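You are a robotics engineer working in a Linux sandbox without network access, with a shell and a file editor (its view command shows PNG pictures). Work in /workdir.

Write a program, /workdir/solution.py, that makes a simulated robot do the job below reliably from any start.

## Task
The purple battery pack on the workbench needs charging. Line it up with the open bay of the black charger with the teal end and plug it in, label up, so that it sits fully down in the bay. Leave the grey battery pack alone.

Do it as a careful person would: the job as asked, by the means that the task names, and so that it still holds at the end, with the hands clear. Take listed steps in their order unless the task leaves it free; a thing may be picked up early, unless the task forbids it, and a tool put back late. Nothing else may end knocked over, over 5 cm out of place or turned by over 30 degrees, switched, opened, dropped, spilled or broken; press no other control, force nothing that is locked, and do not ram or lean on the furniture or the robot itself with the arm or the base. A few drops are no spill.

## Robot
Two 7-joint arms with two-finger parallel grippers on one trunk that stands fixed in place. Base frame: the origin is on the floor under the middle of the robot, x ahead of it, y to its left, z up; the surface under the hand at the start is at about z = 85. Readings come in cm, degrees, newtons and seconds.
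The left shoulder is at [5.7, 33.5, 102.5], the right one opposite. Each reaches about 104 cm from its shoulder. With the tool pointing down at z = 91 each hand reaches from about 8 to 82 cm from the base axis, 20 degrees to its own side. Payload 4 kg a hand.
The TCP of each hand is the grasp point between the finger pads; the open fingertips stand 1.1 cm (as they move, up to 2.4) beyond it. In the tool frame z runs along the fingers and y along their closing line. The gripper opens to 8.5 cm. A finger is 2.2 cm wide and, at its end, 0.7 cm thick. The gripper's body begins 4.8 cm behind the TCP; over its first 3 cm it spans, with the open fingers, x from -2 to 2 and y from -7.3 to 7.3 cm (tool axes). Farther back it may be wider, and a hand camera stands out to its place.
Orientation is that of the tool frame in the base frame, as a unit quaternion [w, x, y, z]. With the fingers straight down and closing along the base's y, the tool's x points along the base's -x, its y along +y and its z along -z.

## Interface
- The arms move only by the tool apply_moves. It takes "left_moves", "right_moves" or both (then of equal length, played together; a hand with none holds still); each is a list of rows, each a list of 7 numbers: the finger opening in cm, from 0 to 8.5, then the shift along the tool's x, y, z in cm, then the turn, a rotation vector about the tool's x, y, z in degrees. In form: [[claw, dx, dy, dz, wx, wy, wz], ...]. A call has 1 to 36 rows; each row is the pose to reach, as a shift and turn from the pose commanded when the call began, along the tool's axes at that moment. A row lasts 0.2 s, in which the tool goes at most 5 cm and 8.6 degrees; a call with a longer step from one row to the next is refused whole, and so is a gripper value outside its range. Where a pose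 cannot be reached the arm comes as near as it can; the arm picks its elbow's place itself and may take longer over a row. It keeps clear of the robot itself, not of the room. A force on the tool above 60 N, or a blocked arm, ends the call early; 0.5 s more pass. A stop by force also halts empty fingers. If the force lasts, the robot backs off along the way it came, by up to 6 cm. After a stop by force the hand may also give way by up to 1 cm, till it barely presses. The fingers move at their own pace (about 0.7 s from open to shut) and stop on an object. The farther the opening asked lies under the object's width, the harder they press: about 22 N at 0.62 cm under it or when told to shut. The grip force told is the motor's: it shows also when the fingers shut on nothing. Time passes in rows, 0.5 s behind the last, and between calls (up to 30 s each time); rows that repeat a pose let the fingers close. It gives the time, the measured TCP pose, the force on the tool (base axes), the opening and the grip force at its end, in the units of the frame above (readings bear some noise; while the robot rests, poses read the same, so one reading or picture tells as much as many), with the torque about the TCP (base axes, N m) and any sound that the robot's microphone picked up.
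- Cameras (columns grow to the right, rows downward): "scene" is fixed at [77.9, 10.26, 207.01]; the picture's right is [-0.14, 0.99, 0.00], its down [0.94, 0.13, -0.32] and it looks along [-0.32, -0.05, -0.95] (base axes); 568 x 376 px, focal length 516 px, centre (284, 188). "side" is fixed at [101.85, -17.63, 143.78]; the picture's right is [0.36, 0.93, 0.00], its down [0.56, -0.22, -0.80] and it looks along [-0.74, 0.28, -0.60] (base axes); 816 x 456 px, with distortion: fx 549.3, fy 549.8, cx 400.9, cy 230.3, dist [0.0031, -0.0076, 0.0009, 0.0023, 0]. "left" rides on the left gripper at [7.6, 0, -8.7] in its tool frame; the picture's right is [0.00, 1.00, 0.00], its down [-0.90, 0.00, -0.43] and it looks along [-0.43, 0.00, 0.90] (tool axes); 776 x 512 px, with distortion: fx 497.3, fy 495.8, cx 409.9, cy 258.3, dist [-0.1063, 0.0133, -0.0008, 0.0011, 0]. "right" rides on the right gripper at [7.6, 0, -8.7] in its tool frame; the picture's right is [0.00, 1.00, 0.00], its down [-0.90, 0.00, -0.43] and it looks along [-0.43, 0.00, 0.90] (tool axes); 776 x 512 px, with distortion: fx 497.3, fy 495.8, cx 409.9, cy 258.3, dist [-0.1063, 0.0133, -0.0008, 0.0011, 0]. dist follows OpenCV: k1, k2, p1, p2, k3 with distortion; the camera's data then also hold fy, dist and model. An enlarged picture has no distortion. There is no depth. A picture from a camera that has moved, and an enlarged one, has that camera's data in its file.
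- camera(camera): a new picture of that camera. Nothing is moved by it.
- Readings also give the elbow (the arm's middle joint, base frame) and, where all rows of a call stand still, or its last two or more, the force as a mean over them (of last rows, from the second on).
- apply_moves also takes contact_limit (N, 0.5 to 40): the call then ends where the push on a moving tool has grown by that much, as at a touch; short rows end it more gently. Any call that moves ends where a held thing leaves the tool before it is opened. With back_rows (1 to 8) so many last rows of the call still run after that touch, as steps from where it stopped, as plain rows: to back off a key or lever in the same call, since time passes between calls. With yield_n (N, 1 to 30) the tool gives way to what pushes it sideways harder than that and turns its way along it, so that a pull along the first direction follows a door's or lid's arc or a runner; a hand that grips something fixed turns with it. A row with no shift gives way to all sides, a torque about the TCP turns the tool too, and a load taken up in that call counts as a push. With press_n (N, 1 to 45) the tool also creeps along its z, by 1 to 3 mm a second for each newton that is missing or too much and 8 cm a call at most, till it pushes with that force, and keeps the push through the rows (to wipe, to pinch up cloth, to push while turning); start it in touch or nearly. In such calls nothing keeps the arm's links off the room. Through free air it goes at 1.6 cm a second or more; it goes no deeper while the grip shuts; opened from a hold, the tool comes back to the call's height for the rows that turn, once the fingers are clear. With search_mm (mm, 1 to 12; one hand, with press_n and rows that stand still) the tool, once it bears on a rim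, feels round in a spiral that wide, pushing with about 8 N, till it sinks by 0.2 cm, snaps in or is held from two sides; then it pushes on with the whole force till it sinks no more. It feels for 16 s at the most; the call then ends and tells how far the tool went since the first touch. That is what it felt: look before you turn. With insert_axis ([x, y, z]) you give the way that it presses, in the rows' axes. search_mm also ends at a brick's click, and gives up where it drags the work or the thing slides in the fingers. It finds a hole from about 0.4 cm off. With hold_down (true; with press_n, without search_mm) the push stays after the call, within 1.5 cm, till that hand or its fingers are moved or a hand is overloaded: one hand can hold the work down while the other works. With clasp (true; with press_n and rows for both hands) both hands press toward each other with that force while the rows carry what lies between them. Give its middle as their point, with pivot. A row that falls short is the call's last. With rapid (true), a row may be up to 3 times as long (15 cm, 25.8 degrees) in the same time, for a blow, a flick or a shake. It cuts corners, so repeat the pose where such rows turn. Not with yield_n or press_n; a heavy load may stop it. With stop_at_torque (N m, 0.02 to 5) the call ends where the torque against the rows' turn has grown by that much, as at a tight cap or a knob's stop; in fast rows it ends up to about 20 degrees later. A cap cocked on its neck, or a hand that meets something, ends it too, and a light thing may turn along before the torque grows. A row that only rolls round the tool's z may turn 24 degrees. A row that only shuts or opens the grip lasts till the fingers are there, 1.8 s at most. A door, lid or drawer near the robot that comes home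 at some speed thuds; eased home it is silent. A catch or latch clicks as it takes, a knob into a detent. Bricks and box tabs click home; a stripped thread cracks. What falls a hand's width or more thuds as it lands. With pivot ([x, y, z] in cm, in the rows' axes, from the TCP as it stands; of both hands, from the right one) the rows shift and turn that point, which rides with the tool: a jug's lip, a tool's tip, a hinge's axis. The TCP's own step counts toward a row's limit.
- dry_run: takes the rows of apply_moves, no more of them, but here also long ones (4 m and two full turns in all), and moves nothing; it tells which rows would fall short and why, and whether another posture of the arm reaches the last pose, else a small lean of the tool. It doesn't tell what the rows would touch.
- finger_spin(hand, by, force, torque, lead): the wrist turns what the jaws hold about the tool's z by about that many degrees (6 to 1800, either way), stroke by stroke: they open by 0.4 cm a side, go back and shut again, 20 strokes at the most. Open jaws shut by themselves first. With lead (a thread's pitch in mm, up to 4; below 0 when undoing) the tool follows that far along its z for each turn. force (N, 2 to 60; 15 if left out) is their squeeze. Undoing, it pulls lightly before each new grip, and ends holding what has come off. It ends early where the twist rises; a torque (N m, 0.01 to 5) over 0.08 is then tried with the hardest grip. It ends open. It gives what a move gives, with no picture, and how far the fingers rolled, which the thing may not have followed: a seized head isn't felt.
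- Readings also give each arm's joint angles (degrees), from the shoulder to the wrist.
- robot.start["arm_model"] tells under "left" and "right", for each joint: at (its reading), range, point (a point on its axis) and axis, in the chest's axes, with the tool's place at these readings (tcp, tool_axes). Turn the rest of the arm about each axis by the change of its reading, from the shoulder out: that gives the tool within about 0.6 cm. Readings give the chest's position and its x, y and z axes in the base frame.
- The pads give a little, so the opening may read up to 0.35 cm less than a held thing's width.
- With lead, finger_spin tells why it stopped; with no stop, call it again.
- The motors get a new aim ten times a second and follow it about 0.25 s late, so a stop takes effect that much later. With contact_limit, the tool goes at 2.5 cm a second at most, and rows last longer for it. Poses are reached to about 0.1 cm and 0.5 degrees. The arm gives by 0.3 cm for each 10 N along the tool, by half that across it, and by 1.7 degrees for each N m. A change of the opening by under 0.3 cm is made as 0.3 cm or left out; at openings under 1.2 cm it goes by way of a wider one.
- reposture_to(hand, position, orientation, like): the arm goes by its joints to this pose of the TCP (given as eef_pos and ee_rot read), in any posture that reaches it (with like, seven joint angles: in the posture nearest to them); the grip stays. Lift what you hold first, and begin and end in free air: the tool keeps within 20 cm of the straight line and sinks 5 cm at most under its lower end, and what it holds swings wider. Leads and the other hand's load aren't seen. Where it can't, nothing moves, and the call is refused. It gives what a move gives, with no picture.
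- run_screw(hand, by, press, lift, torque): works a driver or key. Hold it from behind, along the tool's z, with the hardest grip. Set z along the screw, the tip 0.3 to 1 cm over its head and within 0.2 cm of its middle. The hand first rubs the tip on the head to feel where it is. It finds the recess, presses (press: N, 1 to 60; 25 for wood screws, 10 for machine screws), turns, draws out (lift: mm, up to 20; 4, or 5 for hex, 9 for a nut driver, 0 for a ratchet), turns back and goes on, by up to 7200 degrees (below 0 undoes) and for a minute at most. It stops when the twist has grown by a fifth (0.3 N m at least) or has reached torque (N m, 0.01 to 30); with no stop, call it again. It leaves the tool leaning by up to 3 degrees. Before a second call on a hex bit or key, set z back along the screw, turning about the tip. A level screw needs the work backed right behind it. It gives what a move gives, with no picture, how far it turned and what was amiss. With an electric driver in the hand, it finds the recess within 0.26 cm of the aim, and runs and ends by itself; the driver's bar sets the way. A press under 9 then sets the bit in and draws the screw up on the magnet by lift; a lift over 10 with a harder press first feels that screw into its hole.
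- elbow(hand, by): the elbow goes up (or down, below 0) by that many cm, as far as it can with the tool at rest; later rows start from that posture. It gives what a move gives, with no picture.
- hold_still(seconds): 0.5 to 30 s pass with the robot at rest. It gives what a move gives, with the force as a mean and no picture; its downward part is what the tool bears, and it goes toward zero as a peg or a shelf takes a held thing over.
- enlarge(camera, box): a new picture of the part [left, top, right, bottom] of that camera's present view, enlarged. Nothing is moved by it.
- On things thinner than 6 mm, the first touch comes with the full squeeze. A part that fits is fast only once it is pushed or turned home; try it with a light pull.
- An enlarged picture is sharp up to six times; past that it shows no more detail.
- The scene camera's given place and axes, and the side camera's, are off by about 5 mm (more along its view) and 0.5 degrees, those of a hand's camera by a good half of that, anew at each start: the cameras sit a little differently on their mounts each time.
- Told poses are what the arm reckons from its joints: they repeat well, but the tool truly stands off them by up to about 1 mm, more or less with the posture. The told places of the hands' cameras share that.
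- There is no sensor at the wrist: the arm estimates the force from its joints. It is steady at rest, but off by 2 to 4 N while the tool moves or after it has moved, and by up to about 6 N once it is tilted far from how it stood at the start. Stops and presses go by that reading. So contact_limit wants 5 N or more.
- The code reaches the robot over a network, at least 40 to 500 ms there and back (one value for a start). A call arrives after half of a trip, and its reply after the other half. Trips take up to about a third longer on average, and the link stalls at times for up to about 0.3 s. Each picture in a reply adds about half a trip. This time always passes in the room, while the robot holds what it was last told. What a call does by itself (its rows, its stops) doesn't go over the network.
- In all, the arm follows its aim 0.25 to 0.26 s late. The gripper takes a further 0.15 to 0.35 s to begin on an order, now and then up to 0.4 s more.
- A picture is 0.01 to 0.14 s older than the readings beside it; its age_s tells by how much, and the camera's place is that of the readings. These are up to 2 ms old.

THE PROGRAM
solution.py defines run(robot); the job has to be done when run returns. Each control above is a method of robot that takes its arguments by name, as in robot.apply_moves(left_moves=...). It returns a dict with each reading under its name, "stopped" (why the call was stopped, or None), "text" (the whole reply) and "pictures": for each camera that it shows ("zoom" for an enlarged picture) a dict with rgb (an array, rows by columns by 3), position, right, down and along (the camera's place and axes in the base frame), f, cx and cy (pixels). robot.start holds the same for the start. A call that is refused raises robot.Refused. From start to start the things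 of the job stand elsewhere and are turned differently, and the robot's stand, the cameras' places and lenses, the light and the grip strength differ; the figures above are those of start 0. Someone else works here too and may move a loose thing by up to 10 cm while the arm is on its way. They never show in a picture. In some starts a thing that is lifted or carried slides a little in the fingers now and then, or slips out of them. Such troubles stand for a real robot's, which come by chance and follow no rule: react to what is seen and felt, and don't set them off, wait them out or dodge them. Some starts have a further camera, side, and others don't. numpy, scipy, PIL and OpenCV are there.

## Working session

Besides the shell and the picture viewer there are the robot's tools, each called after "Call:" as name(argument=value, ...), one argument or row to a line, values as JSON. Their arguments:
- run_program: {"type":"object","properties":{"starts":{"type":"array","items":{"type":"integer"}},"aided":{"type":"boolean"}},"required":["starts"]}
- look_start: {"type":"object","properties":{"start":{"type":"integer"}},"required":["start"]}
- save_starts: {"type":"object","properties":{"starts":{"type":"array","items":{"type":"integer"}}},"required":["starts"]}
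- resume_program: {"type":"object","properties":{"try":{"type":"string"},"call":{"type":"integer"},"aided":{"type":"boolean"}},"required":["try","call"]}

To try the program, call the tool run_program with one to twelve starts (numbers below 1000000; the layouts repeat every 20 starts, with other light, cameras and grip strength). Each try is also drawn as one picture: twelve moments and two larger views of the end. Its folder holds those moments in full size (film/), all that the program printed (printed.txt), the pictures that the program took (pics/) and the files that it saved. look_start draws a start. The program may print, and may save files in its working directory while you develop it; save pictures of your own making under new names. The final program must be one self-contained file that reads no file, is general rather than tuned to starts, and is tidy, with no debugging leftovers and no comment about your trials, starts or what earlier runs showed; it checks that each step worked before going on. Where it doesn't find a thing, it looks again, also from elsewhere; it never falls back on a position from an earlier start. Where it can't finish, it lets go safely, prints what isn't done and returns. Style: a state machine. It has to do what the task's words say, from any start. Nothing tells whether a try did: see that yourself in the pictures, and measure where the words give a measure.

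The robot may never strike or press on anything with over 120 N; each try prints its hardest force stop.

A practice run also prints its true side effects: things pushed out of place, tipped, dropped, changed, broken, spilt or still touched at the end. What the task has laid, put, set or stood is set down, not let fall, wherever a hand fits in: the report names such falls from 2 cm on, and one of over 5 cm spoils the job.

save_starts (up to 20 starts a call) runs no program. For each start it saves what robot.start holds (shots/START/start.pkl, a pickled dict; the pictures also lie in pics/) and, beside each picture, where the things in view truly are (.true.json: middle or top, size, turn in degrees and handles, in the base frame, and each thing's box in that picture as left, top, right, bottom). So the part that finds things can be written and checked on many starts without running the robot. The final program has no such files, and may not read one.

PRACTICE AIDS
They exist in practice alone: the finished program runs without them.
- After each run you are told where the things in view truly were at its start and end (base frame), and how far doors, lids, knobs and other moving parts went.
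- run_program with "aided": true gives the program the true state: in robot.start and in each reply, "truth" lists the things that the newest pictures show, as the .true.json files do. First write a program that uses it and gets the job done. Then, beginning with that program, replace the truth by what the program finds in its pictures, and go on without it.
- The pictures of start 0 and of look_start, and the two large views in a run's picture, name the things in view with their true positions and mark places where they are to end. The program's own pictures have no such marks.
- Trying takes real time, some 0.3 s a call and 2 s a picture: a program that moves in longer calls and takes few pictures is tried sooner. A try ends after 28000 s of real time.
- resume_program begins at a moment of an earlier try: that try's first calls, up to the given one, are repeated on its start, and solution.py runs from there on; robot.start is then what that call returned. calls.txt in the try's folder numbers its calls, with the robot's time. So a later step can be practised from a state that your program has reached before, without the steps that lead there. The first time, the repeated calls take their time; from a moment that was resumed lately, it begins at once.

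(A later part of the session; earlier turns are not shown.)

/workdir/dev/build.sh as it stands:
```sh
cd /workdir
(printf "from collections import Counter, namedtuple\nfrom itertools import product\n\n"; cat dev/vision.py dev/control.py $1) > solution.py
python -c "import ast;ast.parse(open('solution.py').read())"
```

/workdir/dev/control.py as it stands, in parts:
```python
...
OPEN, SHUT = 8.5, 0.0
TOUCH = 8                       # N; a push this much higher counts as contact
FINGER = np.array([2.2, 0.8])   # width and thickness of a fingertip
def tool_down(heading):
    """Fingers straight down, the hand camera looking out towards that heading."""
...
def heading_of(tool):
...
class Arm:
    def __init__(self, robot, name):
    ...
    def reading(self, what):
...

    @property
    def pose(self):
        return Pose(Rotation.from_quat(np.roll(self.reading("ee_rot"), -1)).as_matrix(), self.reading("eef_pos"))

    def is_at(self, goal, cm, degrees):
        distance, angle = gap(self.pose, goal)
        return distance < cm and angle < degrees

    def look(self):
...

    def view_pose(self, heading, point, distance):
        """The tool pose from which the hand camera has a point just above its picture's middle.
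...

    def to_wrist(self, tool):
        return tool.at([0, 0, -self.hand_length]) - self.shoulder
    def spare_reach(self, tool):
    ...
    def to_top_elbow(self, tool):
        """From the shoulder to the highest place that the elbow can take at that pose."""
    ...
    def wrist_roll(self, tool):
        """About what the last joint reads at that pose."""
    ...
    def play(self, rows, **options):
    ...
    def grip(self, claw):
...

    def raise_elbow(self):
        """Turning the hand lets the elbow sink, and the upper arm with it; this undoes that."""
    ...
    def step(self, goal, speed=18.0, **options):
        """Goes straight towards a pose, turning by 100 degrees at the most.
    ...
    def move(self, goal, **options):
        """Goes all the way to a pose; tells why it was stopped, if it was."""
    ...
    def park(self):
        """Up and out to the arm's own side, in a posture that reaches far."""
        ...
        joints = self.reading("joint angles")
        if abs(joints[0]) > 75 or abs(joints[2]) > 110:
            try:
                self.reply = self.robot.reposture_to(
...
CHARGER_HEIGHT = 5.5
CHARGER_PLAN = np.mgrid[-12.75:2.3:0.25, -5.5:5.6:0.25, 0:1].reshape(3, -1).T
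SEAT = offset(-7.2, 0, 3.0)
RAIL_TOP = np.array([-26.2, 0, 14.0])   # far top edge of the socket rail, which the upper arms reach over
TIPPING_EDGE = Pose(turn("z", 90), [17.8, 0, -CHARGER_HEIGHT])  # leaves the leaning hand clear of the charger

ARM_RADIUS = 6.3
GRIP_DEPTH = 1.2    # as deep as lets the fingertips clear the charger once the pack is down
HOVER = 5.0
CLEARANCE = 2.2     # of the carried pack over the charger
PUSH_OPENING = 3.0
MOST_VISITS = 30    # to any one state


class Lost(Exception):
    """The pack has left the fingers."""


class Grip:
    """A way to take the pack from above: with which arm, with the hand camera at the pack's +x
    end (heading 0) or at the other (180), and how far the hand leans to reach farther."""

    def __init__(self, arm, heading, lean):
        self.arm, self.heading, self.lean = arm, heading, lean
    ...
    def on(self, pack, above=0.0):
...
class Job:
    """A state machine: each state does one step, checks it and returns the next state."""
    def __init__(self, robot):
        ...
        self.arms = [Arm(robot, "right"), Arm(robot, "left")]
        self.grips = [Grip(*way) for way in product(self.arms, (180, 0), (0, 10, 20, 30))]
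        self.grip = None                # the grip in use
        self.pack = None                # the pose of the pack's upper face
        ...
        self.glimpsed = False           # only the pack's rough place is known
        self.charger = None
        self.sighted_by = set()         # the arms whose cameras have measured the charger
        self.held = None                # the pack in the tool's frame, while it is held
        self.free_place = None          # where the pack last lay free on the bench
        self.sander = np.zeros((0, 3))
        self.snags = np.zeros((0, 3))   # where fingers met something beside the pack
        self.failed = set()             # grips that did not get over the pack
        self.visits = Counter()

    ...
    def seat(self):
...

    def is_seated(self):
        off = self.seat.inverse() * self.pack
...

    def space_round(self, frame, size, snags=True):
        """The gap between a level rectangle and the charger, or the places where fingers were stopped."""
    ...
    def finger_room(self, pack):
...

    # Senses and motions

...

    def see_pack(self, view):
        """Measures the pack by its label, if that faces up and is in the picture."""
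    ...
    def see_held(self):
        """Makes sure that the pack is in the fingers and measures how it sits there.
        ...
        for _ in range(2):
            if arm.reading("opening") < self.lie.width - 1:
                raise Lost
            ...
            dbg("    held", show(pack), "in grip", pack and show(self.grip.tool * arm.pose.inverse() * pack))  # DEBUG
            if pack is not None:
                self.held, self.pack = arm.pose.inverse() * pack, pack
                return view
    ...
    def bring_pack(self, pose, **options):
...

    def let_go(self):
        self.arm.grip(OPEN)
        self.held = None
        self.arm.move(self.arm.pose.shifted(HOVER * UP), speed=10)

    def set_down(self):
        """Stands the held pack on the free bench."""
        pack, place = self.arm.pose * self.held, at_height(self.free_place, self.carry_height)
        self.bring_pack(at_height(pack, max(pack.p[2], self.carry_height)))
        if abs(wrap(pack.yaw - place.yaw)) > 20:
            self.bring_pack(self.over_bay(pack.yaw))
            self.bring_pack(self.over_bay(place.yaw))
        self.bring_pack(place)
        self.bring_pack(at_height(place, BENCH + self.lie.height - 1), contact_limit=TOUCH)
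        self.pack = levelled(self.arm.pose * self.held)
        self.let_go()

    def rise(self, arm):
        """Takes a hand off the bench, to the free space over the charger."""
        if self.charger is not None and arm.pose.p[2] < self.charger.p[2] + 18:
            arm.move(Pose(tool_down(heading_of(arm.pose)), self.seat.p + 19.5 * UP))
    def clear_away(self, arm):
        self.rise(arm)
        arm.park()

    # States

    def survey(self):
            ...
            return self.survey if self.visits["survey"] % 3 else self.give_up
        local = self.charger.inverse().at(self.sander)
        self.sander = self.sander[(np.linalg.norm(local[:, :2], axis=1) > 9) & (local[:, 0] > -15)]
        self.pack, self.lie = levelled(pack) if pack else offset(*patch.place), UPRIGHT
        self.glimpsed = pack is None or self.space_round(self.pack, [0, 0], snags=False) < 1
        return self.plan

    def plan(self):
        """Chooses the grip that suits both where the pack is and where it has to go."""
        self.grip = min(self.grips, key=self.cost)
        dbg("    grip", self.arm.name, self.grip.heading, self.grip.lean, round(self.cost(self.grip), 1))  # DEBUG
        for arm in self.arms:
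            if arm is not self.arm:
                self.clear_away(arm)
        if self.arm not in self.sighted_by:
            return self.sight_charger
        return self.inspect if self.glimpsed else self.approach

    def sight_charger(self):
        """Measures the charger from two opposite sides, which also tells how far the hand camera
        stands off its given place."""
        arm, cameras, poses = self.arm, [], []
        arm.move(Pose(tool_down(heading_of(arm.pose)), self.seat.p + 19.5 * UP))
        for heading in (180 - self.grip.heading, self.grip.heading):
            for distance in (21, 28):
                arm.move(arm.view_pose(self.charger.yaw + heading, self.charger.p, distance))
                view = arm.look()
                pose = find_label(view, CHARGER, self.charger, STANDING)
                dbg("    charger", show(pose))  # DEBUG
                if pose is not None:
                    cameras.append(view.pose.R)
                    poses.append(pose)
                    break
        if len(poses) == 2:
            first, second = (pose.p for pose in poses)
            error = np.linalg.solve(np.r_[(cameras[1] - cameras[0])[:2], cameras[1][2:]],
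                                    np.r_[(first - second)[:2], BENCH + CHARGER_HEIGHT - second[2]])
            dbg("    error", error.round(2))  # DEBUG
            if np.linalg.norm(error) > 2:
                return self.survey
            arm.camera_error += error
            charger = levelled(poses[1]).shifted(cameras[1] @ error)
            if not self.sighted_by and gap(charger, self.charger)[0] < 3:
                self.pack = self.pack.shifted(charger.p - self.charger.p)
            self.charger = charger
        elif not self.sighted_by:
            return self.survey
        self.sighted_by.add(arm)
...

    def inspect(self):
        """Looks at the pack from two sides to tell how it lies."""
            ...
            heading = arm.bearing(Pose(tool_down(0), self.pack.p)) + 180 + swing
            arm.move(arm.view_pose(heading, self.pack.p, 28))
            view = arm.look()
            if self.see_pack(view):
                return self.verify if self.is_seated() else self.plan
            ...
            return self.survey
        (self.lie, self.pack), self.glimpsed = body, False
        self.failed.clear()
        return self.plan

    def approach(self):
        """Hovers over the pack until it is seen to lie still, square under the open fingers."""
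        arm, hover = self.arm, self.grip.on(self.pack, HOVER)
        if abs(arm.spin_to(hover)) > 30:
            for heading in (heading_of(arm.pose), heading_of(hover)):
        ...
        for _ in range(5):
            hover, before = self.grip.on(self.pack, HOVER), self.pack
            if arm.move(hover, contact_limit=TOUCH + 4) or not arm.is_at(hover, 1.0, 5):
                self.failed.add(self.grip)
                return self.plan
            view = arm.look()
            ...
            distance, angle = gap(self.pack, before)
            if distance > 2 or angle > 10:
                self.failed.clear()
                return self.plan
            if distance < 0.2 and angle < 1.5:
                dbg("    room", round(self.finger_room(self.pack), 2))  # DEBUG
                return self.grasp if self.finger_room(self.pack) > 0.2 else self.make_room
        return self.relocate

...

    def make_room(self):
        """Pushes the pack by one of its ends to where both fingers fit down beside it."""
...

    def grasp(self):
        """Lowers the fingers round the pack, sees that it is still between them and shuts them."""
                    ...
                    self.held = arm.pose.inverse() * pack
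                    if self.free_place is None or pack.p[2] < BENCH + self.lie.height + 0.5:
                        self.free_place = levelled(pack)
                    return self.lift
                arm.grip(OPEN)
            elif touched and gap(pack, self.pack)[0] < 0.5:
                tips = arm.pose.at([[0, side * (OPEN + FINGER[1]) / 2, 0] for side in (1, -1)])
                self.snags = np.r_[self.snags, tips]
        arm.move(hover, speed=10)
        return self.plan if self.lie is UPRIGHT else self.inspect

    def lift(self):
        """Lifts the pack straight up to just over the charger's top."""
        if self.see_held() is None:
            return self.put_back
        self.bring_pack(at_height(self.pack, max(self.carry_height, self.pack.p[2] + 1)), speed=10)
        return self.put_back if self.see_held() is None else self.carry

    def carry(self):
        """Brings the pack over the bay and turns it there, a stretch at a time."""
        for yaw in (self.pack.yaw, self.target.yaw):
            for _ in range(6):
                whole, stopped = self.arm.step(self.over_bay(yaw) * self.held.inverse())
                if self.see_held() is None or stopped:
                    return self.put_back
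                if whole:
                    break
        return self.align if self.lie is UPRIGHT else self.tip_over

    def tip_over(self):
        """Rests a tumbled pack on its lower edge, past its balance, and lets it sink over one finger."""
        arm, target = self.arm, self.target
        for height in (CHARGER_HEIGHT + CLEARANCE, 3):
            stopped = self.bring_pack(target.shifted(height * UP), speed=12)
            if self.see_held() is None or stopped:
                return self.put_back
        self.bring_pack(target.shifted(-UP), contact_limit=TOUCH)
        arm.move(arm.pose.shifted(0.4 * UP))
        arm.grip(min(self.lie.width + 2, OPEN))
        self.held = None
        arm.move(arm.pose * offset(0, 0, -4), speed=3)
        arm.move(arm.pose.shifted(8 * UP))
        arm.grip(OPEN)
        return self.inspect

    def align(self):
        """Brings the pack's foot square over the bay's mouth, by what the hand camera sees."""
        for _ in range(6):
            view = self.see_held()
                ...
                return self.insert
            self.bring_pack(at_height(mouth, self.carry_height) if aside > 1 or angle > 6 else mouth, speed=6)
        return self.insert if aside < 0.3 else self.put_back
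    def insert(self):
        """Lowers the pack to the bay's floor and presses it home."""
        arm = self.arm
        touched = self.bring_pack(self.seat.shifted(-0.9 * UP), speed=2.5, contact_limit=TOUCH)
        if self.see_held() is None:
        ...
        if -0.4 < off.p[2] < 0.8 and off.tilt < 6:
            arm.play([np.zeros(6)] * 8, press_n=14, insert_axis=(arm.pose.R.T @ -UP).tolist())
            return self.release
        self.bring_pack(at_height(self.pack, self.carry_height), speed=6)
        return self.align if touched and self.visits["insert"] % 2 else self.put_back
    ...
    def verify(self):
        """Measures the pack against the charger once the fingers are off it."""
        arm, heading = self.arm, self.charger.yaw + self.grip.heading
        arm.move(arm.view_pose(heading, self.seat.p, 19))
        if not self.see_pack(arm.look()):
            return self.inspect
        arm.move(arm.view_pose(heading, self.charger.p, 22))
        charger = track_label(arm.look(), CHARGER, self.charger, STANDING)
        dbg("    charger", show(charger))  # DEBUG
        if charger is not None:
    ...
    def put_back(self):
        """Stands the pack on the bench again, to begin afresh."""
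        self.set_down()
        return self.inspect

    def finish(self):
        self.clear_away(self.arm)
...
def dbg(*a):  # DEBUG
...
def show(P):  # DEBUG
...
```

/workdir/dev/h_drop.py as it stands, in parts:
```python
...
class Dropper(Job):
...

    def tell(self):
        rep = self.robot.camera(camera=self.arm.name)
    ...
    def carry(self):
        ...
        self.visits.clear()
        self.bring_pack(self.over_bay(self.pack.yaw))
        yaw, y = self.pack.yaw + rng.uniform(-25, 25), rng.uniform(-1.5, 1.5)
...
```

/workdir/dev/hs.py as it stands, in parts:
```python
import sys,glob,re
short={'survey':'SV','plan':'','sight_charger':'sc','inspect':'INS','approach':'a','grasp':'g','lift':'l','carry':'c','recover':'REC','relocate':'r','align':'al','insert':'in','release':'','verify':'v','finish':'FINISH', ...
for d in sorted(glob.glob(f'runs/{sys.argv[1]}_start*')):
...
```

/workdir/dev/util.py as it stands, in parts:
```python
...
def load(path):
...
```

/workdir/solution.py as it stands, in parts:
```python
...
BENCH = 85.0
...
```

```bash
cd /workdir && cp dev/control.py dev/control_v3.py && python - <<'E'
import re
p='dev/control.py'
s=open(p).read()
def rep(a,b,n=1):
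    global s
    assert s.count(a)==n,(a,s.count(a))
    s=s.replace(a,b)
def between(a,b,new):
    global s
    i=s.index(a); j=s.index(b,i)
    s=s[:i]+new+s[j:]

between('    def view_pose(self','    def to_wrist','''    def view_pose(self, heading, point, distance, lean):
        """The tool pose, leaning towards the shoulder, that shows a point just above the picture's middle."""
        axis = np.cross(point - self.shoulder, UP)
        R = Rotation.from_rotvec(lean * axis / np.linalg.norm(axis), degrees=True).as_matrix() @ tool_down(heading)
        return Pose(R, point - R @ self.mount.at([0, -0.12 * distance, distance]))

''')
rep('''        if abs(joints[0]) > 75 or abs(joints[2]) > 110:
''','''        if abs(joints[0]) > 75 or abs(joints[2]) > 110 or self.wrist_is_flipped:
''')
rep('''    def is_at(self, goal''','''    @property
    def wrist_is_flipped(self):
        return self.reading("joint angles")[5] < 0 or abs(self.reading("joint angles")[4]) > 120

    def is_at(self, goal''')
rep('''    def raise_elbow(self):''','''    def press_down(self, force, way=(0, 0, 0)):
        """Bears down with a force while going along a way."""
        to_tool = self.pose.R.T
        rows = np.outer(np.linspace(0, 1, 8 + int(np.linalg.norm(way))), np.r_[to_tool @ way, 0, 0, 0])
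        self.play(rows, press_n=force, insert_axis=(to_tool @ -UP).tolist())

    def raise_elbow(self):''')

between('SEAT = offset','class Lost','''SEAT = offset(-7.2, 0, 3.0)
RAIL_TOP = np.array([-26.2, 0, 14.0])               # far top edge of the socket rail, under the upper arms
FREE_PLACE = np.array([9.3, 0, -CHARGER_HEIGHT])    # on the bench, where the pack fits at any turn
TIPPING_PLACE = FREE_PLACE + [11.2, 0, 0]           # far enough out for a leaning hand to clear the charger

ARM_RADIUS = 6.3
GRIP_DEPTH = 1.2    # as deep as lets the fingertips clear the charger once the pack is down
HOVER = 5.0
LEANS = (0, 10, 20, 30)
MOST_STRAIN = 10    # poses that suit the arm worse than this are not gone to
MOST_VISITS = 30    # to any one state


''')
between('class Grip:','    def __init__(self, arm, heading','''class Grip:
    """A way to come at the pack from above: with which arm, where on the pack the hand camera looks
    (0 or 180 to take it; crosswise only serves to slide it), and how far the hand leans to reach farther."""

''')
between('        self.grips = [Grip','        self.grip = None','''        self.grips = [Grip(*way) for way in product(self.arms, (180, 0, 90, -90), LEANS)]
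''')
between('        self.charger = None\n','        self.visits = Counter()','''        self.charger = None
        self.site = None                # where the charger stood at first
        self.sighted_by = set()         # the arms whose cameras have measured the charger
        self.held = None                # the pack in the tool's frame, while it is held
        self.sander = np.zeros((0, 3))
        self.failed = {}                # for a grip that did not get round the pack, where that lay
''')
between('    @property\n    def target(self):','    def is_seated','''    def tipped(self, share):
        """A tumbled pack on its lower edge, part of the way from the free place to past its balance."""
        width, height = self.lie.width, self.lie.height
        angle = share * max(np.degrees(np.arctan2(width, height)) + 10, 54)
        foot = Pose(turn("z", 90), FREE_PLACE + share * (TIPPING_PLACE - FREE_PLACE))
        edge = self.charger * foot * Pose(turn("x", -angle), [0, width / 2, 0])
        return edge * offset(0, -width / 2, height)

    @property
    def target(self):
        return self.seat if self.lie is UPRIGHT else self.tipped(1)

    @property
    def clearance(self):
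        """Under the carried pack; more where no label shows how far it has slid in the fingers."""
        return 2.2 if self.lie is UPRIGHT else 3.0

    def lifted(self, pack):
        """The pack raised over the charger's top; a tumbled one in front of the charger stays low."""
        stays_low = self.lie is not UPRIGHT and self.charger.inverse().at(pack.p)[0] > 5.5
        floor = BENCH if stays_low else self.charger.p[2]
        return at_height(pack, floor + self.clearance + self.lie.height)

    def turning_place(self, yaw):
        """The carried pack where the hand has room to turn it."""
        return self.lifted(Pose(turn("z", yaw), self.seat.p if self.lie is UPRIGHT else self.charger.at(FREE_PLACE)))

''')
between('    def space_round','    # Senses and motions','''    def gap_to_charger(self, frame, size):
        """The gap between a level rectangle and the charger; below zero where they overlap."""
        beyond = np.abs((levelled(frame).inverse() * self.charger).at(CHARGER_PLAN)[:, :2]) - np.divide(size[:2], 2)
        return (np.linalg.norm(np.maximum(beyond, 0), axis=1) + np.minimum(beyond.max(axis=1), 0)).min()

    @property
    def is_on_charger(self):
        return self.gap_to_charger(self.pack, [0, 0]) < 0.5

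    # Choices

    def strain(self, arm, tool):
        """How ill a pose suits an arm: out of reach, the wrist at its end, the upper arm low
        over the socket rail, or the hand camera close to the rail or the sander."""
        edge, elbow = self.site.at(RAIL_TOP) - arm.shoulder, arm.to_top_elbow(tool)
        headroom = (edge[0] * elbow[2] - edge[2] * elbow[0]) / np.hypot(elbow[0], elbow[2]) - ARM_RADIUS
        camera = (tool * arm.mount).p
        to_sander = np.linalg.norm((self.sander - camera)[:, :2], axis=1).min(initial=np.inf)
        excess = [1 - arm.spare_reach(tool), abs(arm.wrist_roll(tool)) - 158, 3.5 - headroom,
                  -15.5 - self.site.inverse().at(camera)[0], 9 - to_sander]
        return np.maximum(excess, 0) @ [10, 1, 4, 3, 2]

    def swing(self, grip):
        """How far a grip has to turn the pack, the way round that the wrist allows."""
        first, last = (grip.arm.wrist_roll(grip.on(self.turning_place(p.yaw))) for p in (self.pack, self.target))
        return grip.arm.side * (first - last)

    def route_strain(self, grip):
        turning = map(self.turning_place, self.pack.yaw + np.linspace(0, self.swing(grip), 5))
        route = [self.pack, self.pack.shifted(HOVER * UP), self.lifted(self.pack), *turning, self.target]
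        return max(self.strain(grip.arm, grip.on(pack)) for pack in route)

    def has_failed(self, grip):
        return grip in self.failed and np.linalg.norm(self.failed[grip] - self.pack.p) < 2

    def can_carry(self, grip):
        """Whether the open fingers fit down beside the pack and the arm manages the whole way."""
        fingers_fit = (self.pack.p[2] > self.charger.p[2] + 2
                       or self.gap_to_charger(self.pack, [FINGER[0], OPEN + 2 * FINGER[1]]) > 0.2)
        return (grip.heading % 180 == 0 and fingers_fit and not self.has_failed(grip)
                and self.route_strain(grip) < MOST_STRAIN)

    def hover(self, grip):
        """The tool over the pack: square to it to take it, else level above its highest corner."""
        if self.can_carry(grip):
            return grip.on(self.pack, HOVER)
        return grip.on(levelled(self.pack), HOVER + np.abs(self.pack.R[2, :2]) @ self.lie.size[:2] / 2)

    def cost(self, grip):
        if self.can_carry(grip):
            effort = self.route_strain(grip) + abs(self.swing(grip)) / 90
        else:
            effort = 30 + self.strain(grip.arm, self.hover(grip)) + 5 * self.has_failed(grip)
        return (effort + 0.15 * grip.lean + abs(wrap(grip.heading - 180)) / 180 + 2 * (grip.heading % 180 != 0)
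                - 2 * (grip.arm in self.sighted_by) - (grip is self.grip))

    def way_out(self):
        """The slide that brings the pack nearest to the free place, clear of the charger; or None."""
        least = min(self.gap_to_charger(self.pack, self.lie.size), 0) - 0.1
        to_free_place = (self.charger.at(FREE_PLACE) - self.pack.p) * [1, 1, 0]
        ways = [length * turn("z", heading)[:, 0] for length in range(3, 10) for heading in range(0, 360, 15)]
        for way in sorted(ways, key=lambda way: np.linalg.norm(way - to_free_place)):
            gaps = [self.gap_to_charger(self.pack.shifted(share * way), self.lie.size) for share in (.2, .4, .7, 1)]
            if min(gaps) > least and self.strain(self.arm, self.arm.pose.shifted(way)) < MOST_STRAIN:
                return way
        return None

''')
rep('''    def see_pack(self, view):''','''    def look_at(self, point, heading, distance):
        """A picture of a point from the hand, which leans as far as its arm needs."""
        poses = [self.arm.view_pose(heading, point, distance, lean) for lean in LEANS]
        self.arm.move(min(poses, key=lambda tool: self.strain(self.arm, tool)))
        return self.arm.look()

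    def see_pack(self, view):''')
rep('''            if arm.reading("opening") < self.lie.width - 1:''','''            if arm.reading("opening") < self.lie.width - 0.5:''')
rep('''            if pack is not None:
                self.held, self.pack''','''            if pack is not None and gap(self.grip.on(pack), arm.pose)[0] < 2.8:
                self.held, self.pack''')
between('    def let_go(self):','    def rise(self','''    def let_go(self):
        self.arm.grip(OPEN)
        self.held = None
        self.arm.move(self.arm.pose.shifted(HOVER * UP), speed=10)

    def set_down(self):
        """Stands the held pack on the free place, turned as little as the arm allows."""
        pack, to_tool = self.arm.pose * self.held, self.held.inverse()
        places = [Pose(turn("z", pack.yaw + spin), self.charger.at(FREE_PLACE + self.lie.height * UP))
                  for spin in (0, 45, -45, 90, -90, 135, -135, 180)]
        place = min(places, key=lambda pose: self.strain(self.arm, self.lifted(pose) * to_tool) // MOST_STRAIN)
        height = max(pack.p[2], self.lifted(pack).p[2])
        turning = [] if place is places[0] else [self.turning_place(pack.yaw), self.turning_place(place.yaw)]
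        for pose in (pack, *turning, place):
            self.bring_pack(at_height(pose, height))
        self.bring_pack(place.shifted(-UP), contact_limit=TOUCH)
        self.pack = place
        self.let_go()

''')
rep('''        local = self.charger.inverse().at(self.sander)
''','''        self.site = self.site or self.charger
        local = self.charger.inverse().at(self.sander)
''')
rep('''        self.glimpsed = pack is None or self.space_round(self.pack, [0, 0], snags=False) < 1
''','''        self.glimpsed = pack is None or self.is_on_charger
''')
between('    def plan(self):','    def inspect(self):','''    def plan(self):
        """Chooses a grip that suits both where the pack is and where it has to go, or else one to slide it."""
        self.grip = min(self.grips, key=self.cost)
        dbg("    grip", self.arm.name, self.grip.heading, self.grip.lean, round(self.cost(self.grip), 1))  # DEBUG
        for arm in self.arms:
            if arm is not self.arm:
                self.clear_away(arm)
        if self.arm not in self.sighted_by:
            return self.sight_charger
        if self.glimpsed:
            return self.inspect
        return self.approach if self.strain(self.arm, self.hover(self.grip)) < MOST_STRAIN else self.survey

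    def sight_charger(self):
        """Measures the charger from two opposite sides, which also tells how far the hand camera
        stands off its given place."""
        arm, cameras, poses = self.arm, [], []
        arm.move(Pose(tool_down(heading_of(arm.pose)), self.seat.p + 19.5 * UP))
        for heading in (180, 0) if self.grip.heading == 0 else (0, 180):
            for distance in (21, 28):
                view = self.look_at(self.charger.p, self.charger.yaw + heading, distance)
                pose = find_label(view, CHARGER, self.charger, STANDING)
                dbg("    charger", show(pose))  # DEBUG
                if pose is not None:
                    cameras.append(view.pose.R)
                    poses.append(pose)
                    break
        if len(poses) == 2:
            first, second = (pose.p for pose in poses)
            error = np.linalg.solve(np.r_[(cameras[1] - cameras[0])[:2], cameras[1][2:]],
                                    np.r_[(first - second)[:2], BENCH + CHARGER_HEIGHT - second[2]])
            dbg("    error", error.round(2))  # DEBUG
            if np.linalg.norm(error) > 2:
                return self.survey
            arm.camera_error += error
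            charger = levelled(poses[1]).shifted(cameras[1] @ error)
            if not self.sighted_by and gap(charger, self.charger)[0] < 3:
                self.pack = self.pack.shifted(charger.p - self.charger.p)
            if gap(charger, self.site)[0] < 3:
                self.site = charger
            self.charger = charger
        elif not self.sighted_by:
            return self.survey
        self.sighted_by.add(arm)
        return self.plan

''')
rep('''            arm.move(arm.view_pose(heading, self.pack.p, 28))
            view = arm.look()
''','''            view = self.look_at(self.pack.p, heading, 28)
''')
rep('''        (self.lie, self.pack), self.glimpsed = body, False
        self.failed.clear()
''','''        (self.lie, self.pack), self.glimpsed = body, False
''')
rep('''        arm, hover = self.arm, self.grip.on(self.pack, HOVER)
        if abs(arm.spin_to''','''        arm, hover = self.arm, self.hover(self.grip)
        if abs(arm.spin_to''')
rep('''            hover, before = self.grip.on(self.pack, HOVER), self.pack
            if arm.move(hover, contact_limit=TOUCH + 4) or not arm.is_at(hover, 1.0, 5):
                self.failed.add(self.grip)
''','''            hover, before = self.hover(self.grip), self.pack
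            if arm.move(hover, contact_limit=TOUCH + 4) or not arm.is_at(hover, 1.0, 5):
                self.failed[self.grip] = self.pack.p
''')
rep('''            if distance > 2 or angle > 10:
                self.failed.clear()
                return self.plan
''','''            if distance > 2 or angle > 10 or self.strain(arm, self.hover(self.grip)) > MOST_STRAIN:
                return self.plan
''')
rep('''                dbg("    room", round(self.finger_room(self.pack), 2))  # DEBUG
                return self.grasp if self.finger_room(self.pack) > 0.2 else self.make_room
''','''                return self.grasp if self.can_carry(self.grip) else self.slide
''')
between('    def make_room(self):','    def grasp(self):','''    def slide(self):
        """Presses the shut fingers on the pack and draws it towards the free place."""
        arm, hover, way = self.arm, self.arm.pose, self.way_out()
        dbg("    way", way)  # DEBUG
        self.failed.clear()
        if way is None or self.is_on_charger:
            return self.survey
        arm.grip(SHUT)
        if arm.move(at_height(hover, self.pack.p[2] + 0.5), contact_limit=TOUCH):
            arm.press_down(10, way)
            self.pack = self.pack.shifted(way)
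        arm.move(at_height(arm.pose, hover.p[2]), speed=10)
        arm.grip(OPEN)
        return self.relocate

''')
rep('''            self.failed.add(self.grip)
        else:''','''            self.failed[self.grip] = self.pack.p
        else:''')
rep('''                    if self.free_place is None or pack.p[2] < BENCH + self.lie.height + 0.5:
                        self.free_place = levelled(pack)
''','')
rep('''                tips = arm.pose.at([[0, side * (OPEN + FINGER[1]) / 2, 0] for side in (1, -1)])
                self.snags = np.r_[self.snags, tips]
''','''                self.failed = dict.fromkeys(self.grips, self.pack.p)
''')
between('    def lift(self):','    def align(self):','''    def lift(self):
        """Lifts the pack straight up."""
        if self.see_held() is None:
            return self.put_back
        self.bring_pack(at_height(self.pack, max(self.lifted(self.pack).p[2], self.pack.p[2] + 1)), speed=10)
        return self.put_back if self.see_held() is None else self.carry

    def carry(self):
        """Brings the pack to where there is room and turns it there, a stretch at a time."""
        place = self.turning_place(self.pack.yaw)
        height = max(place.p[2], self.lifted(self.pack).p[2])
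        for pose in (at_height(place, height), self.turning_place(self.target.yaw)):
            for _ in range(6):
                whole, stopped = self.arm.step(pose * self.held.inverse())
                if self.see_held() is None or stopped:
                    return self.put_back
                if whole:
                    break
        return self.align if self.lie is UPRIGHT else self.tip_over

    def tip_over(self):
        """Rests a tumbled pack on its lower edge, past its balance, and lets it sink over one finger."""
        arm = self.arm
        for share in (1 / 3, 2 / 3, 1):
            stopped = self.bring_pack(self.tipped(share).shifted(self.clearance * UP), speed=12)
            if self.see_held() is None or stopped:
                return self.put_back
        self.bring_pack(self.target.shifted(-UP), contact_limit=TOUCH)
        arm.move(arm.pose.shifted(0.4 * UP))
        arm.grip(min(self.lie.width + 2, OPEN))
        self.held = None
        arm.move(arm.pose * offset(0, 0, -4), speed=3)
        arm.move(arm.pose.shifted(8 * UP))
        arm.grip(OPEN)
        return self.inspect

''')
rep('''self.bring_pack(at_height(mouth, self.carry_height) if''','''self.bring_pack(self.lifted(mouth) if''')
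rep('''            arm.play([np.zeros(6)] * 8, press_n=14, insert_axis=(arm.pose.R.T @ -UP).tolist())
''','''            self.arm.press_down(14)
''')
rep('''        """Lowers the pack to the bay's floor and presses it home."""
        arm = self.arm
''','''        """Lowers the pack to the bay's floor and presses it home."""
''')
rep('''self.bring_pack(at_height(self.pack, self.carry_height), speed=6)''','''self.bring_pack(self.lifted(self.pack), speed=6)''')
rep('''        arm, heading = self.arm, self.charger.yaw + self.grip.heading
        arm.move(arm.view_pose(heading, self.seat.p, 19))
        if not self.see_pack(arm.look()):
            return self.inspect
        arm.move(arm.view_pose(heading, self.charger.p, 22))
        charger = track_label(arm.look(), CHARGER, self.charger, STANDING)
''','''        heading = self.charger.yaw + (0 if self.grip.heading == 0 else 180)
        if not self.see_pack(self.look_at(self.seat.p, heading, 19)):
            return self.inspect
        charger = track_label(self.look_at(self.charger.p, heading, 22), CHARGER, self.charger, STANDING)
''')
rep('''        self.set_down()
        return self.inspect
''','''        self.set_down()
        self.sighted_by.clear()
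        return self.survey
''')
rep('''        self.rise(arm)
        for swing in (-65, 65):''','''        self.rise(arm)
        if arm.wrist_is_flipped:
            arm.park()
            arm.move(Pose(arm.pose.R, self.seat.p + 19.5 * UP))
        for swing in (-65, 65):''')
open(p,'w').write(s)

p='dev/h_drop.py'
s=open(p).read()
s=s.replace('self.bring_pack(self.over_bay(self.pack.yaw))','self.bring_pack(at_height(self.pack, self.carry_height))\n        self.bring_pack(self.over_bay(self.pack.yaw))')
s=s.replace('    def tell(self):','''    @property
    def carry_height(self):
        return self.charger.p[2] + 2.2 + self.lie.height

    def over_bay(self, yaw):
        return at_height(Pose(turn("z", yaw), self.seat.p), self.carry_height)

    def tell(self):''')
open(p,'w').write(s)
E
sed -i "s/'make_room':'ROOM'/'slide':'SLIDE'/" dev/hs.py; sh dev/build.sh; grep -n "carry_height\|over_bay\|space_round\|finger_room\|snags\|free_place\|CLEARANCE\|TIPPING_EDGE\|PUSH_OP\|view_pose" solution.py
cat > dev/t_reach.py <<'E'
import sys,pickle,time
sys.path.insert(0,'/workdir')
from solution import *
class R: pass
r=R(); r.start=pickle.load(open('shots/0/start.pkl','rb'))
job=Job(r)
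for lie in (UPRIGHT,ON_SIDE,ON_END,UPSIDE_DOWN):
  job.lie=lie
  for bay in ((48,2),(48,-8),(43,-3)):
    job.charger=job.site=offset(bay[0]+7.2,bay[1],90.5)
    print(lie.size,lie.facing,bay)
    for x in (16.5,20,24,28):
        row=[]
        for yaw in range(0,360,30):
            job.pack=Pose(turn('z',yaw),[bay[0]+x,bay[1],85+lie.height])
            t=time.time(); g=min(job.grips,key=job.cost); t=time.time()-t
            c=job.can_carry(g)
            row.append(f"{(job.route_strain(g) if c else job.strain(g.arm,job.hover(g))):3.0f}{g.arm.name[0]}{g.lean:02d}{' ' if c else 'S'}")
        print(f'{x:4}',' '.join(row),round(t,2))
E
python dev/t_reach.py
```

```text
420:    def view_pose(self, heading, point, distance, lean):
697:        to_free_place = (self.charger.at(FREE_PLACE) - self.pack.p) * [1, 1, 0]
699:        for way in sorted(ways, key=lambda way: np.linalg.norm(way - to_free_place)):
725:        poses = [self.arm.view_pose(heading, point, distance, lean) for lean in LEANS]
[9.3 6.6 5.4] [0 0 1] (48, 2)
16.5   0l00    0l00    0l00    0l00    0l00    0l00    0l00    0l00    0l00    0l00    0l00    0l00  0.05
  20   0r10    0l10    0r10    0l10    0l10    0l10    0l10    0r10    0r10    0l10    0l10    0l10  0.05
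  24   0l10    0l20    0r20    1l30    0l20    0l10    0l10    0r20    0r20    1l30    0l20    0l10  0.05
  28   0l20    0r20    0r30    0r20S   1l20    0l20    3l20    0r20    0r30    0r20S   1l20    0l20  0.05
[9.3 6.6 5.4] [0 0 1] (48, -8)
16.5   0r00    0r00    0r00    0r00    0r00    0r00    0r00    0r00    0r00    0r00    0r00    0r00  0.05
  20   0r00    0r00    0r00    0r00    0r00    0r00    0r00    0r00    0r00    0r00    0r00    0r00  0.05
  24   0r10    0r10    0r10    0r20    0l20    0l20    0r10    0r10    0r10    0r20    0l20    0r10  0.05
  28   0r20    0r20    0r20    0r20S   0r20S   0r20S   7r20    1r20    0r20    0r20S   0l30    0r20  0.03
[9.3 6.6 5.4] [0 0 1] (43, -3)
16.5   0r00    0r00    0l00    0r00    0r00    0r00    0r00    0l00    0l00    0r00    0l00    0l00  0.04
  20   0r00    0r00    0r00    0r00    0r00    0r00    0r00    0r00    0r00    0r00    0r00    0r00  0.04
  24   0r10    0r10    0r10    1r20    0l20    1l10    0r10    0r10    0r10    1r20    0l20    0r10  0.03
  28   0r20    0r20    0r20   10r20    0l30    0l20    0l20    0r20    0r20   10r20    0l30    0l20  0.03
[9.3 5.4 6.6] [ 0 -1  0] (48, 2)
16.5   0r00    0r00    0r00    0r00    0l00    0r00    0r00    0l00    0r00    0r00    0r00    0r00  0.05
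  20   0l10    0l10    0r10    0l10    0l10    0l10    0l10    0l10    6l20    5l10    3l10    0r10  0.05
  24   0l10    0r20    0r20    1l30    1l10    0l10    0l10    0l20    0r20S   0l10S   3l10    1l10  0.04
  28   0r20    0r20    0r30    0l20S   0l20    0l20    0l20    0l30    0r30S   0l20S   0l20S   0l20S 0.04
[9.3 5.4 6.6] [ 0 -1  0] (48, -8)
16.5   0r00    0r00    0r00    0r00    0r00    0r00    0r00    0r00    0r00    0r00    0r00    0r00  0.03
  20   0r00    0r00    0r00    0r00    0r00    0r00    0r00    0r00    0r00    0r00    0r00    0r00  0.04
  24   0r10    0r10    0r10    0r20    0l20    0r10    0r10    0r10    0r10    7r10    4r30    0r10  0.05
  28   0r20    0r20    0r20    0r20S   0l30    0r20    0r20    8r20    0r20S   0r20S   0l30S   0r20  0.04
[9.3 5.4 6.6] [ 0 -1  0] (43, -3)
16.5   0r00    0r00    0r00    0r00    0r00    0r00    0r00    0l00    0r00    0r00    0r00    0r00  0.03
  20   0r00    0r00    0r00    0r00    0r00    0r00    0r00    0r00    0r00    0r00    0r00    0r00  0.04
  24   0r10    0r10    0r10    1r20    0l20    0r10    0r10    0r10    0r10    3r10    4l10    0r10  0.03
  28   0r20    0r20    0r20    8r30    0l30    0l20    0l20    4r10    7r10   10r20    1l20S   1r20  0.04
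[6.6 5.4 9.3] [ 0 -1  0] (48, 2)
16.5   0l00    0l00    0l00    0l00    0l00    0l00    0l00    0l00    0l00    0l00    0l00    0l00  0.02
  20   0r10    0r10    0r10    0l10    0l10    0l10    0l10    0l10    0r10S   0l10S   0l10S   0r20  0.03
  24   0r20    0r20    0r20    0l30    0l20    0l10    0l20    0l20    0r20S   0l30S   0l20S   0r30  0.04
  28   0r30    0r20    0r30    0l20S   0l30    0l20    0l20    0l30    0r30S   0l20S   0l30S   0l20S 0.04
[6.6 5.4 9.3] [ 0 -1  0] (48, -8)
16.5   0r00    0r00    0r00    0r00    0r00    0r00    0r00    0r00    0r00    0r00    0r00    0r00  0.04
  20   0r00    0r00    0r00    0r00    0r00    0r00    0r00    0r00    0r00    0r00    0r00    0r00  0.02
  24   0r10    0r10    0r10    0r20    0l30    0r10    0r10    0r10    0r10    0r20S   0r10S   0r10  0.02
  28   0r20    0r20    0r20    0r20S   0l30    0r20    4r20    0r20S   0r20S   0r20S   0l30S   0r20  0.02
[6.6 5.4 9.3] [ 0 -1  0] (43, -3)
16.5   0r00    0r00    0r00    0r00    0r00    0r00    0r00    0l00    0r00    0r00    0r00    0r00  0.02
  20   0r00    0r00    0r00    0r00    0r00    0r00    0r00    0r00    0r00    0r00    0r00    0r00  0.02
  24   0r10    0r10    0r10    0r20    0l20    0r10    0r10    0r10    0r10    2r10    5l10    0r10  0.02
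  28   0r20    0r20    0r20    7r30    1l20    0l20    0l20    3r10    7r10    0r20S   1l20S   0r20  0.02
[9.3 6.6 5.4] [ 0  0 -1] (48, 2)
16.5   0r00    0r00    0r00    0r00    0l00    0r00    0r00    0l00    0r00    0r00    0r00    0r00  0.03
  20   0l10    0l10    0r10    1r10    0l10    0l10    0l10    0l10    1l20    2l10    1l10    0r10  0.04
  24   0l10    0r20    0r20    1l30    1l10    0l10    0l10    0l20    0r20S   0l10S   1l10    0l10  0.06
  28   0r20    0r20    0r30    0r20S   1l20    0l20    0l20    0l30    0r30S   0r20S   0l20S   0l20S 0.04
[9.3 6.6 5.4] [ 0  0 -1] (48, -8)
16.5   0r00    0r00    0r00    0r00    0r00    0r00    0r00    0r00    0r00    0r00    0r00    0r00  0.04
  20   0r00    0r00    0r00    0r00    0r00    0r00    0r00    0r00    0r00    0r00    0r00    0r00  0.03
  24   0r10    0r10    0r10    0r20    0l20    0r10    0r10    0r10    0r10    4r10    3r30    0r10  0.04
  28   0r20    0r20    0r20    0r20S   0l30    0r20    0r20    5r10    0r20S   0r20S   0l30S   0r20  0.05
[9.3 6.6 5.4] [ 0  0 -1] (43, -3)
16.5   0r00    0r00    0r00    0r00    0r00    0r00    0r00    0l00    0r00    0r00    0r00    0r00  0.05
  20   0r00    0r00    0r00    0r00    0r00    0r00    0r00    0r00    0r00    0r00    0r00    0r00  0.06
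  24   0r10    0r10    0r10    1r20    0l20    0r10    0r10    0r10    0r10    3r10    4l10    0r10  0.03
  28   0r20    0r20    0r20   10r20    0l30    0l20    0l20    4r10    7r10   10r20    1l20S   0r30  0.04
```

```bash
cd /workdir && python - <<'E'
p='dev/control.py'
s=open(p).read()
def rep(a,b,n=1):
    global s
    assert s.count(a)==n,(a,s.count(a))
    s=s.replace(a,b)
rep('MOST_STRAIN = 10    #','MOST_STRAIN = 6     #')
rep('''        camera = (tool * arm.mount).p
        to_sander = np.linalg.norm((self.sander - camera)[:, :2], axis=1).min(initial=np.inf)
''','''        camera, body = tool.at([arm.mount.p, [0, 0, -20]])
        to_sander = np.linalg.norm(self.sander[:, None, :2] - [camera[:2], body[:2]], axis=2).min(initial=np.inf)
''')
rep('''over the socket rail, or the hand camera close to the rail or the sander."""''','''over the socket rail, or the hand close to the rail or the sander."""''')
rep('''        return (grip.heading % 180 == 0 and fingers_fit and not self.has_failed(grip)
                and self.route_strain(grip) < MOST_STRAIN)
''','''        return (grip.heading % 180 == 0 and (self.lie is UPRIGHT or grip.lean <= 10) and fingers_fit
                and not self.has_failed(grip) and self.route_strain(grip) < MOST_STRAIN)
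''')
open(p,'w').write(s)
E
sed -i 's/^SCENARIOS = .*/SCENARIOS = ["edge", "far", "against", "edge"]/' dev/h_drop.py; sh dev/build.sh dev/h_drop.py
```

```text
(no output)
```

Call:
run_program(
  starts=[0],
  aided=true,
)

```text
start 0: the program ran to its end; ended at 545 s after 273 calls; force stops 0; side effects: none; picture: runs/017_start0/film.png
truly, at the start (base frame, cm): purple battery pack middle [63.6, -0.2, 87.7], turned 4.0 degrees; charger bay top [48.0, 2.0, 88.0], turned 90.0 degrees; disc sander plug middle [35.2, 37.0, 97.0], turned 90.0 degrees; disc sander middle [63.5, 31.7, 97.6], turned 90.0 degrees; sanding disc middle [65.9, 31.0, 99.5], turned to -0.0 degrees (shut 0.0, open 360.0); oil jug middle [51.0, -18.0, 90.5], turned -180.0 degrees; battery charger plug middle [35.2, 11.0, 97.0], turned 90.0 degrees; disc sander cord middle [40.0, 34.8, 87.2]; new deal batten middle [40.0, -27.0, 86.7], turned 90.0 degrees; beeswax block middle [58.0, -10.0, 86.1], turned 90.0 degrees; battery charger cord middle [38.2, 8.3, 87.4]; battery charger middle [50.0, 2.0, 87.7], turned 90.0 degrees; hand brush middle [65.5, -24.9, 88.9], turned 90.0 degrees; oil pot middle [54.0, -33.0, 87.5], turned 90.0 degrees; scouring sponge middle [73.0, -10.0, 86.6]; stirring stick middle [76.0, 11.5, 85.2], turned 90.0 degrees
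truly, at the end (base frame, cm): purple battery pack middle [48.2, 2.0, 90.8], turned 90.0 degrees; charger bay top [48.0, 2.0, 88.0], turned 90.0 degrees; disc sander plug middle [35.2, 37.0, 97.0], turned 90.0 degrees; battery charger plug middle [35.2, 11.0, 97.0], turned 90.0 degrees; disc sander cord middle [40.0, 34.8, 87.2]; new deal batten middle [40.0, -27.0, 86.7], turned 90.0 degrees; disc sander middle [63.5, 31.7, 97.6], turned 90.0 degrees; sanding disc middle [66.0, 31.0, 99.5], turned to -0.0 degrees (shut 0.0, open 360.0); oil jug middle [51.0, -18.0, 90.5], turned -180.0 degrees; oil pot middle [54.0, -33.0, 87.5], turned 90.0 degrees; battery charger cord middle [38.2, 8.3, 87.4]; rough pine board middle [50.0, -55.0, 85.9], turned 90.0 degrees; hand brush middle [65.5, -24.9, 88.9], turned 90.0 degrees
truly, parts that move: sanding disc turns from 0 (shut) to 360 (open) degrees: -0 at the start, -0 to -0 on the way, -0 at the end; moisture meter key slides from 0 (shut) to 2 (open) mm: -0 at the start, -0 to -0 on the way, -0 at the end
The pack slipped out of the fingers.
The pack slipped out of the fingers.
The pack slipped out of the fingers.
The purple pack sits fully down in the charger, label up, its arrow to the teal end.
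```

```bash
cd /workdir && python dev/hs.py 017 | cut -c1-900; sed -i 's/^SCENARIOS = .*/SCENARIOS = ["far", "against", "sander", "edge", "edge"]/; s/^SEED = .*/SEED = 2/' dev/h_drop.py; sh dev/build.sh dev/h_drop.py
```

```text
017_start0 SV sc <[15.5 -2.2 87.7] yaw 4.0 tilt 0> a g l c 
 DROP edge [9.3 6.6 5.4] 11.7 -0.9 -103: REC r INS <[16.9 -2.4 88.3] yaw 5.0 tilt 90> a g l c TIP !reach INS !reach !reach !reach <[21.8 -0.1 87.7] yaw 1.0 tilt 0> a g l REC r <[22. -0.4 87.7] yaw 1.0 tilt 0> a g l c !reach 
 DROP far [9.3 6.6 5.4] 22.6 -0.1 63: !reach SV <[22. -0.1 87.7] yaw 153.0 tilt 0> sc <[22.1 -0. 87.7] yaw 153.0 tilt 0> a g l c !reach 
 DROP against [9.3 6.6 5.4] 14.1 1.2 -86: !reach SV <[15.7 3. 88.3] yaw -124.0 tilt 90> INS !FORCE SV INS a g l c TIP !reach INS !reach !reach !reach <[21.5 0.1 87.7] yaw 1.0 tilt 0> a r INS <[16.7 3.1 87.7] yaw 1.0 tilt 0> a g l c 
 DROP edge [9.3 6.6 5.4] 9.0 -0.0 -75: REC r <[ 9. 0.1 93.2] yaw 16.0 tilt 0> a g l c al in v FINISH
```

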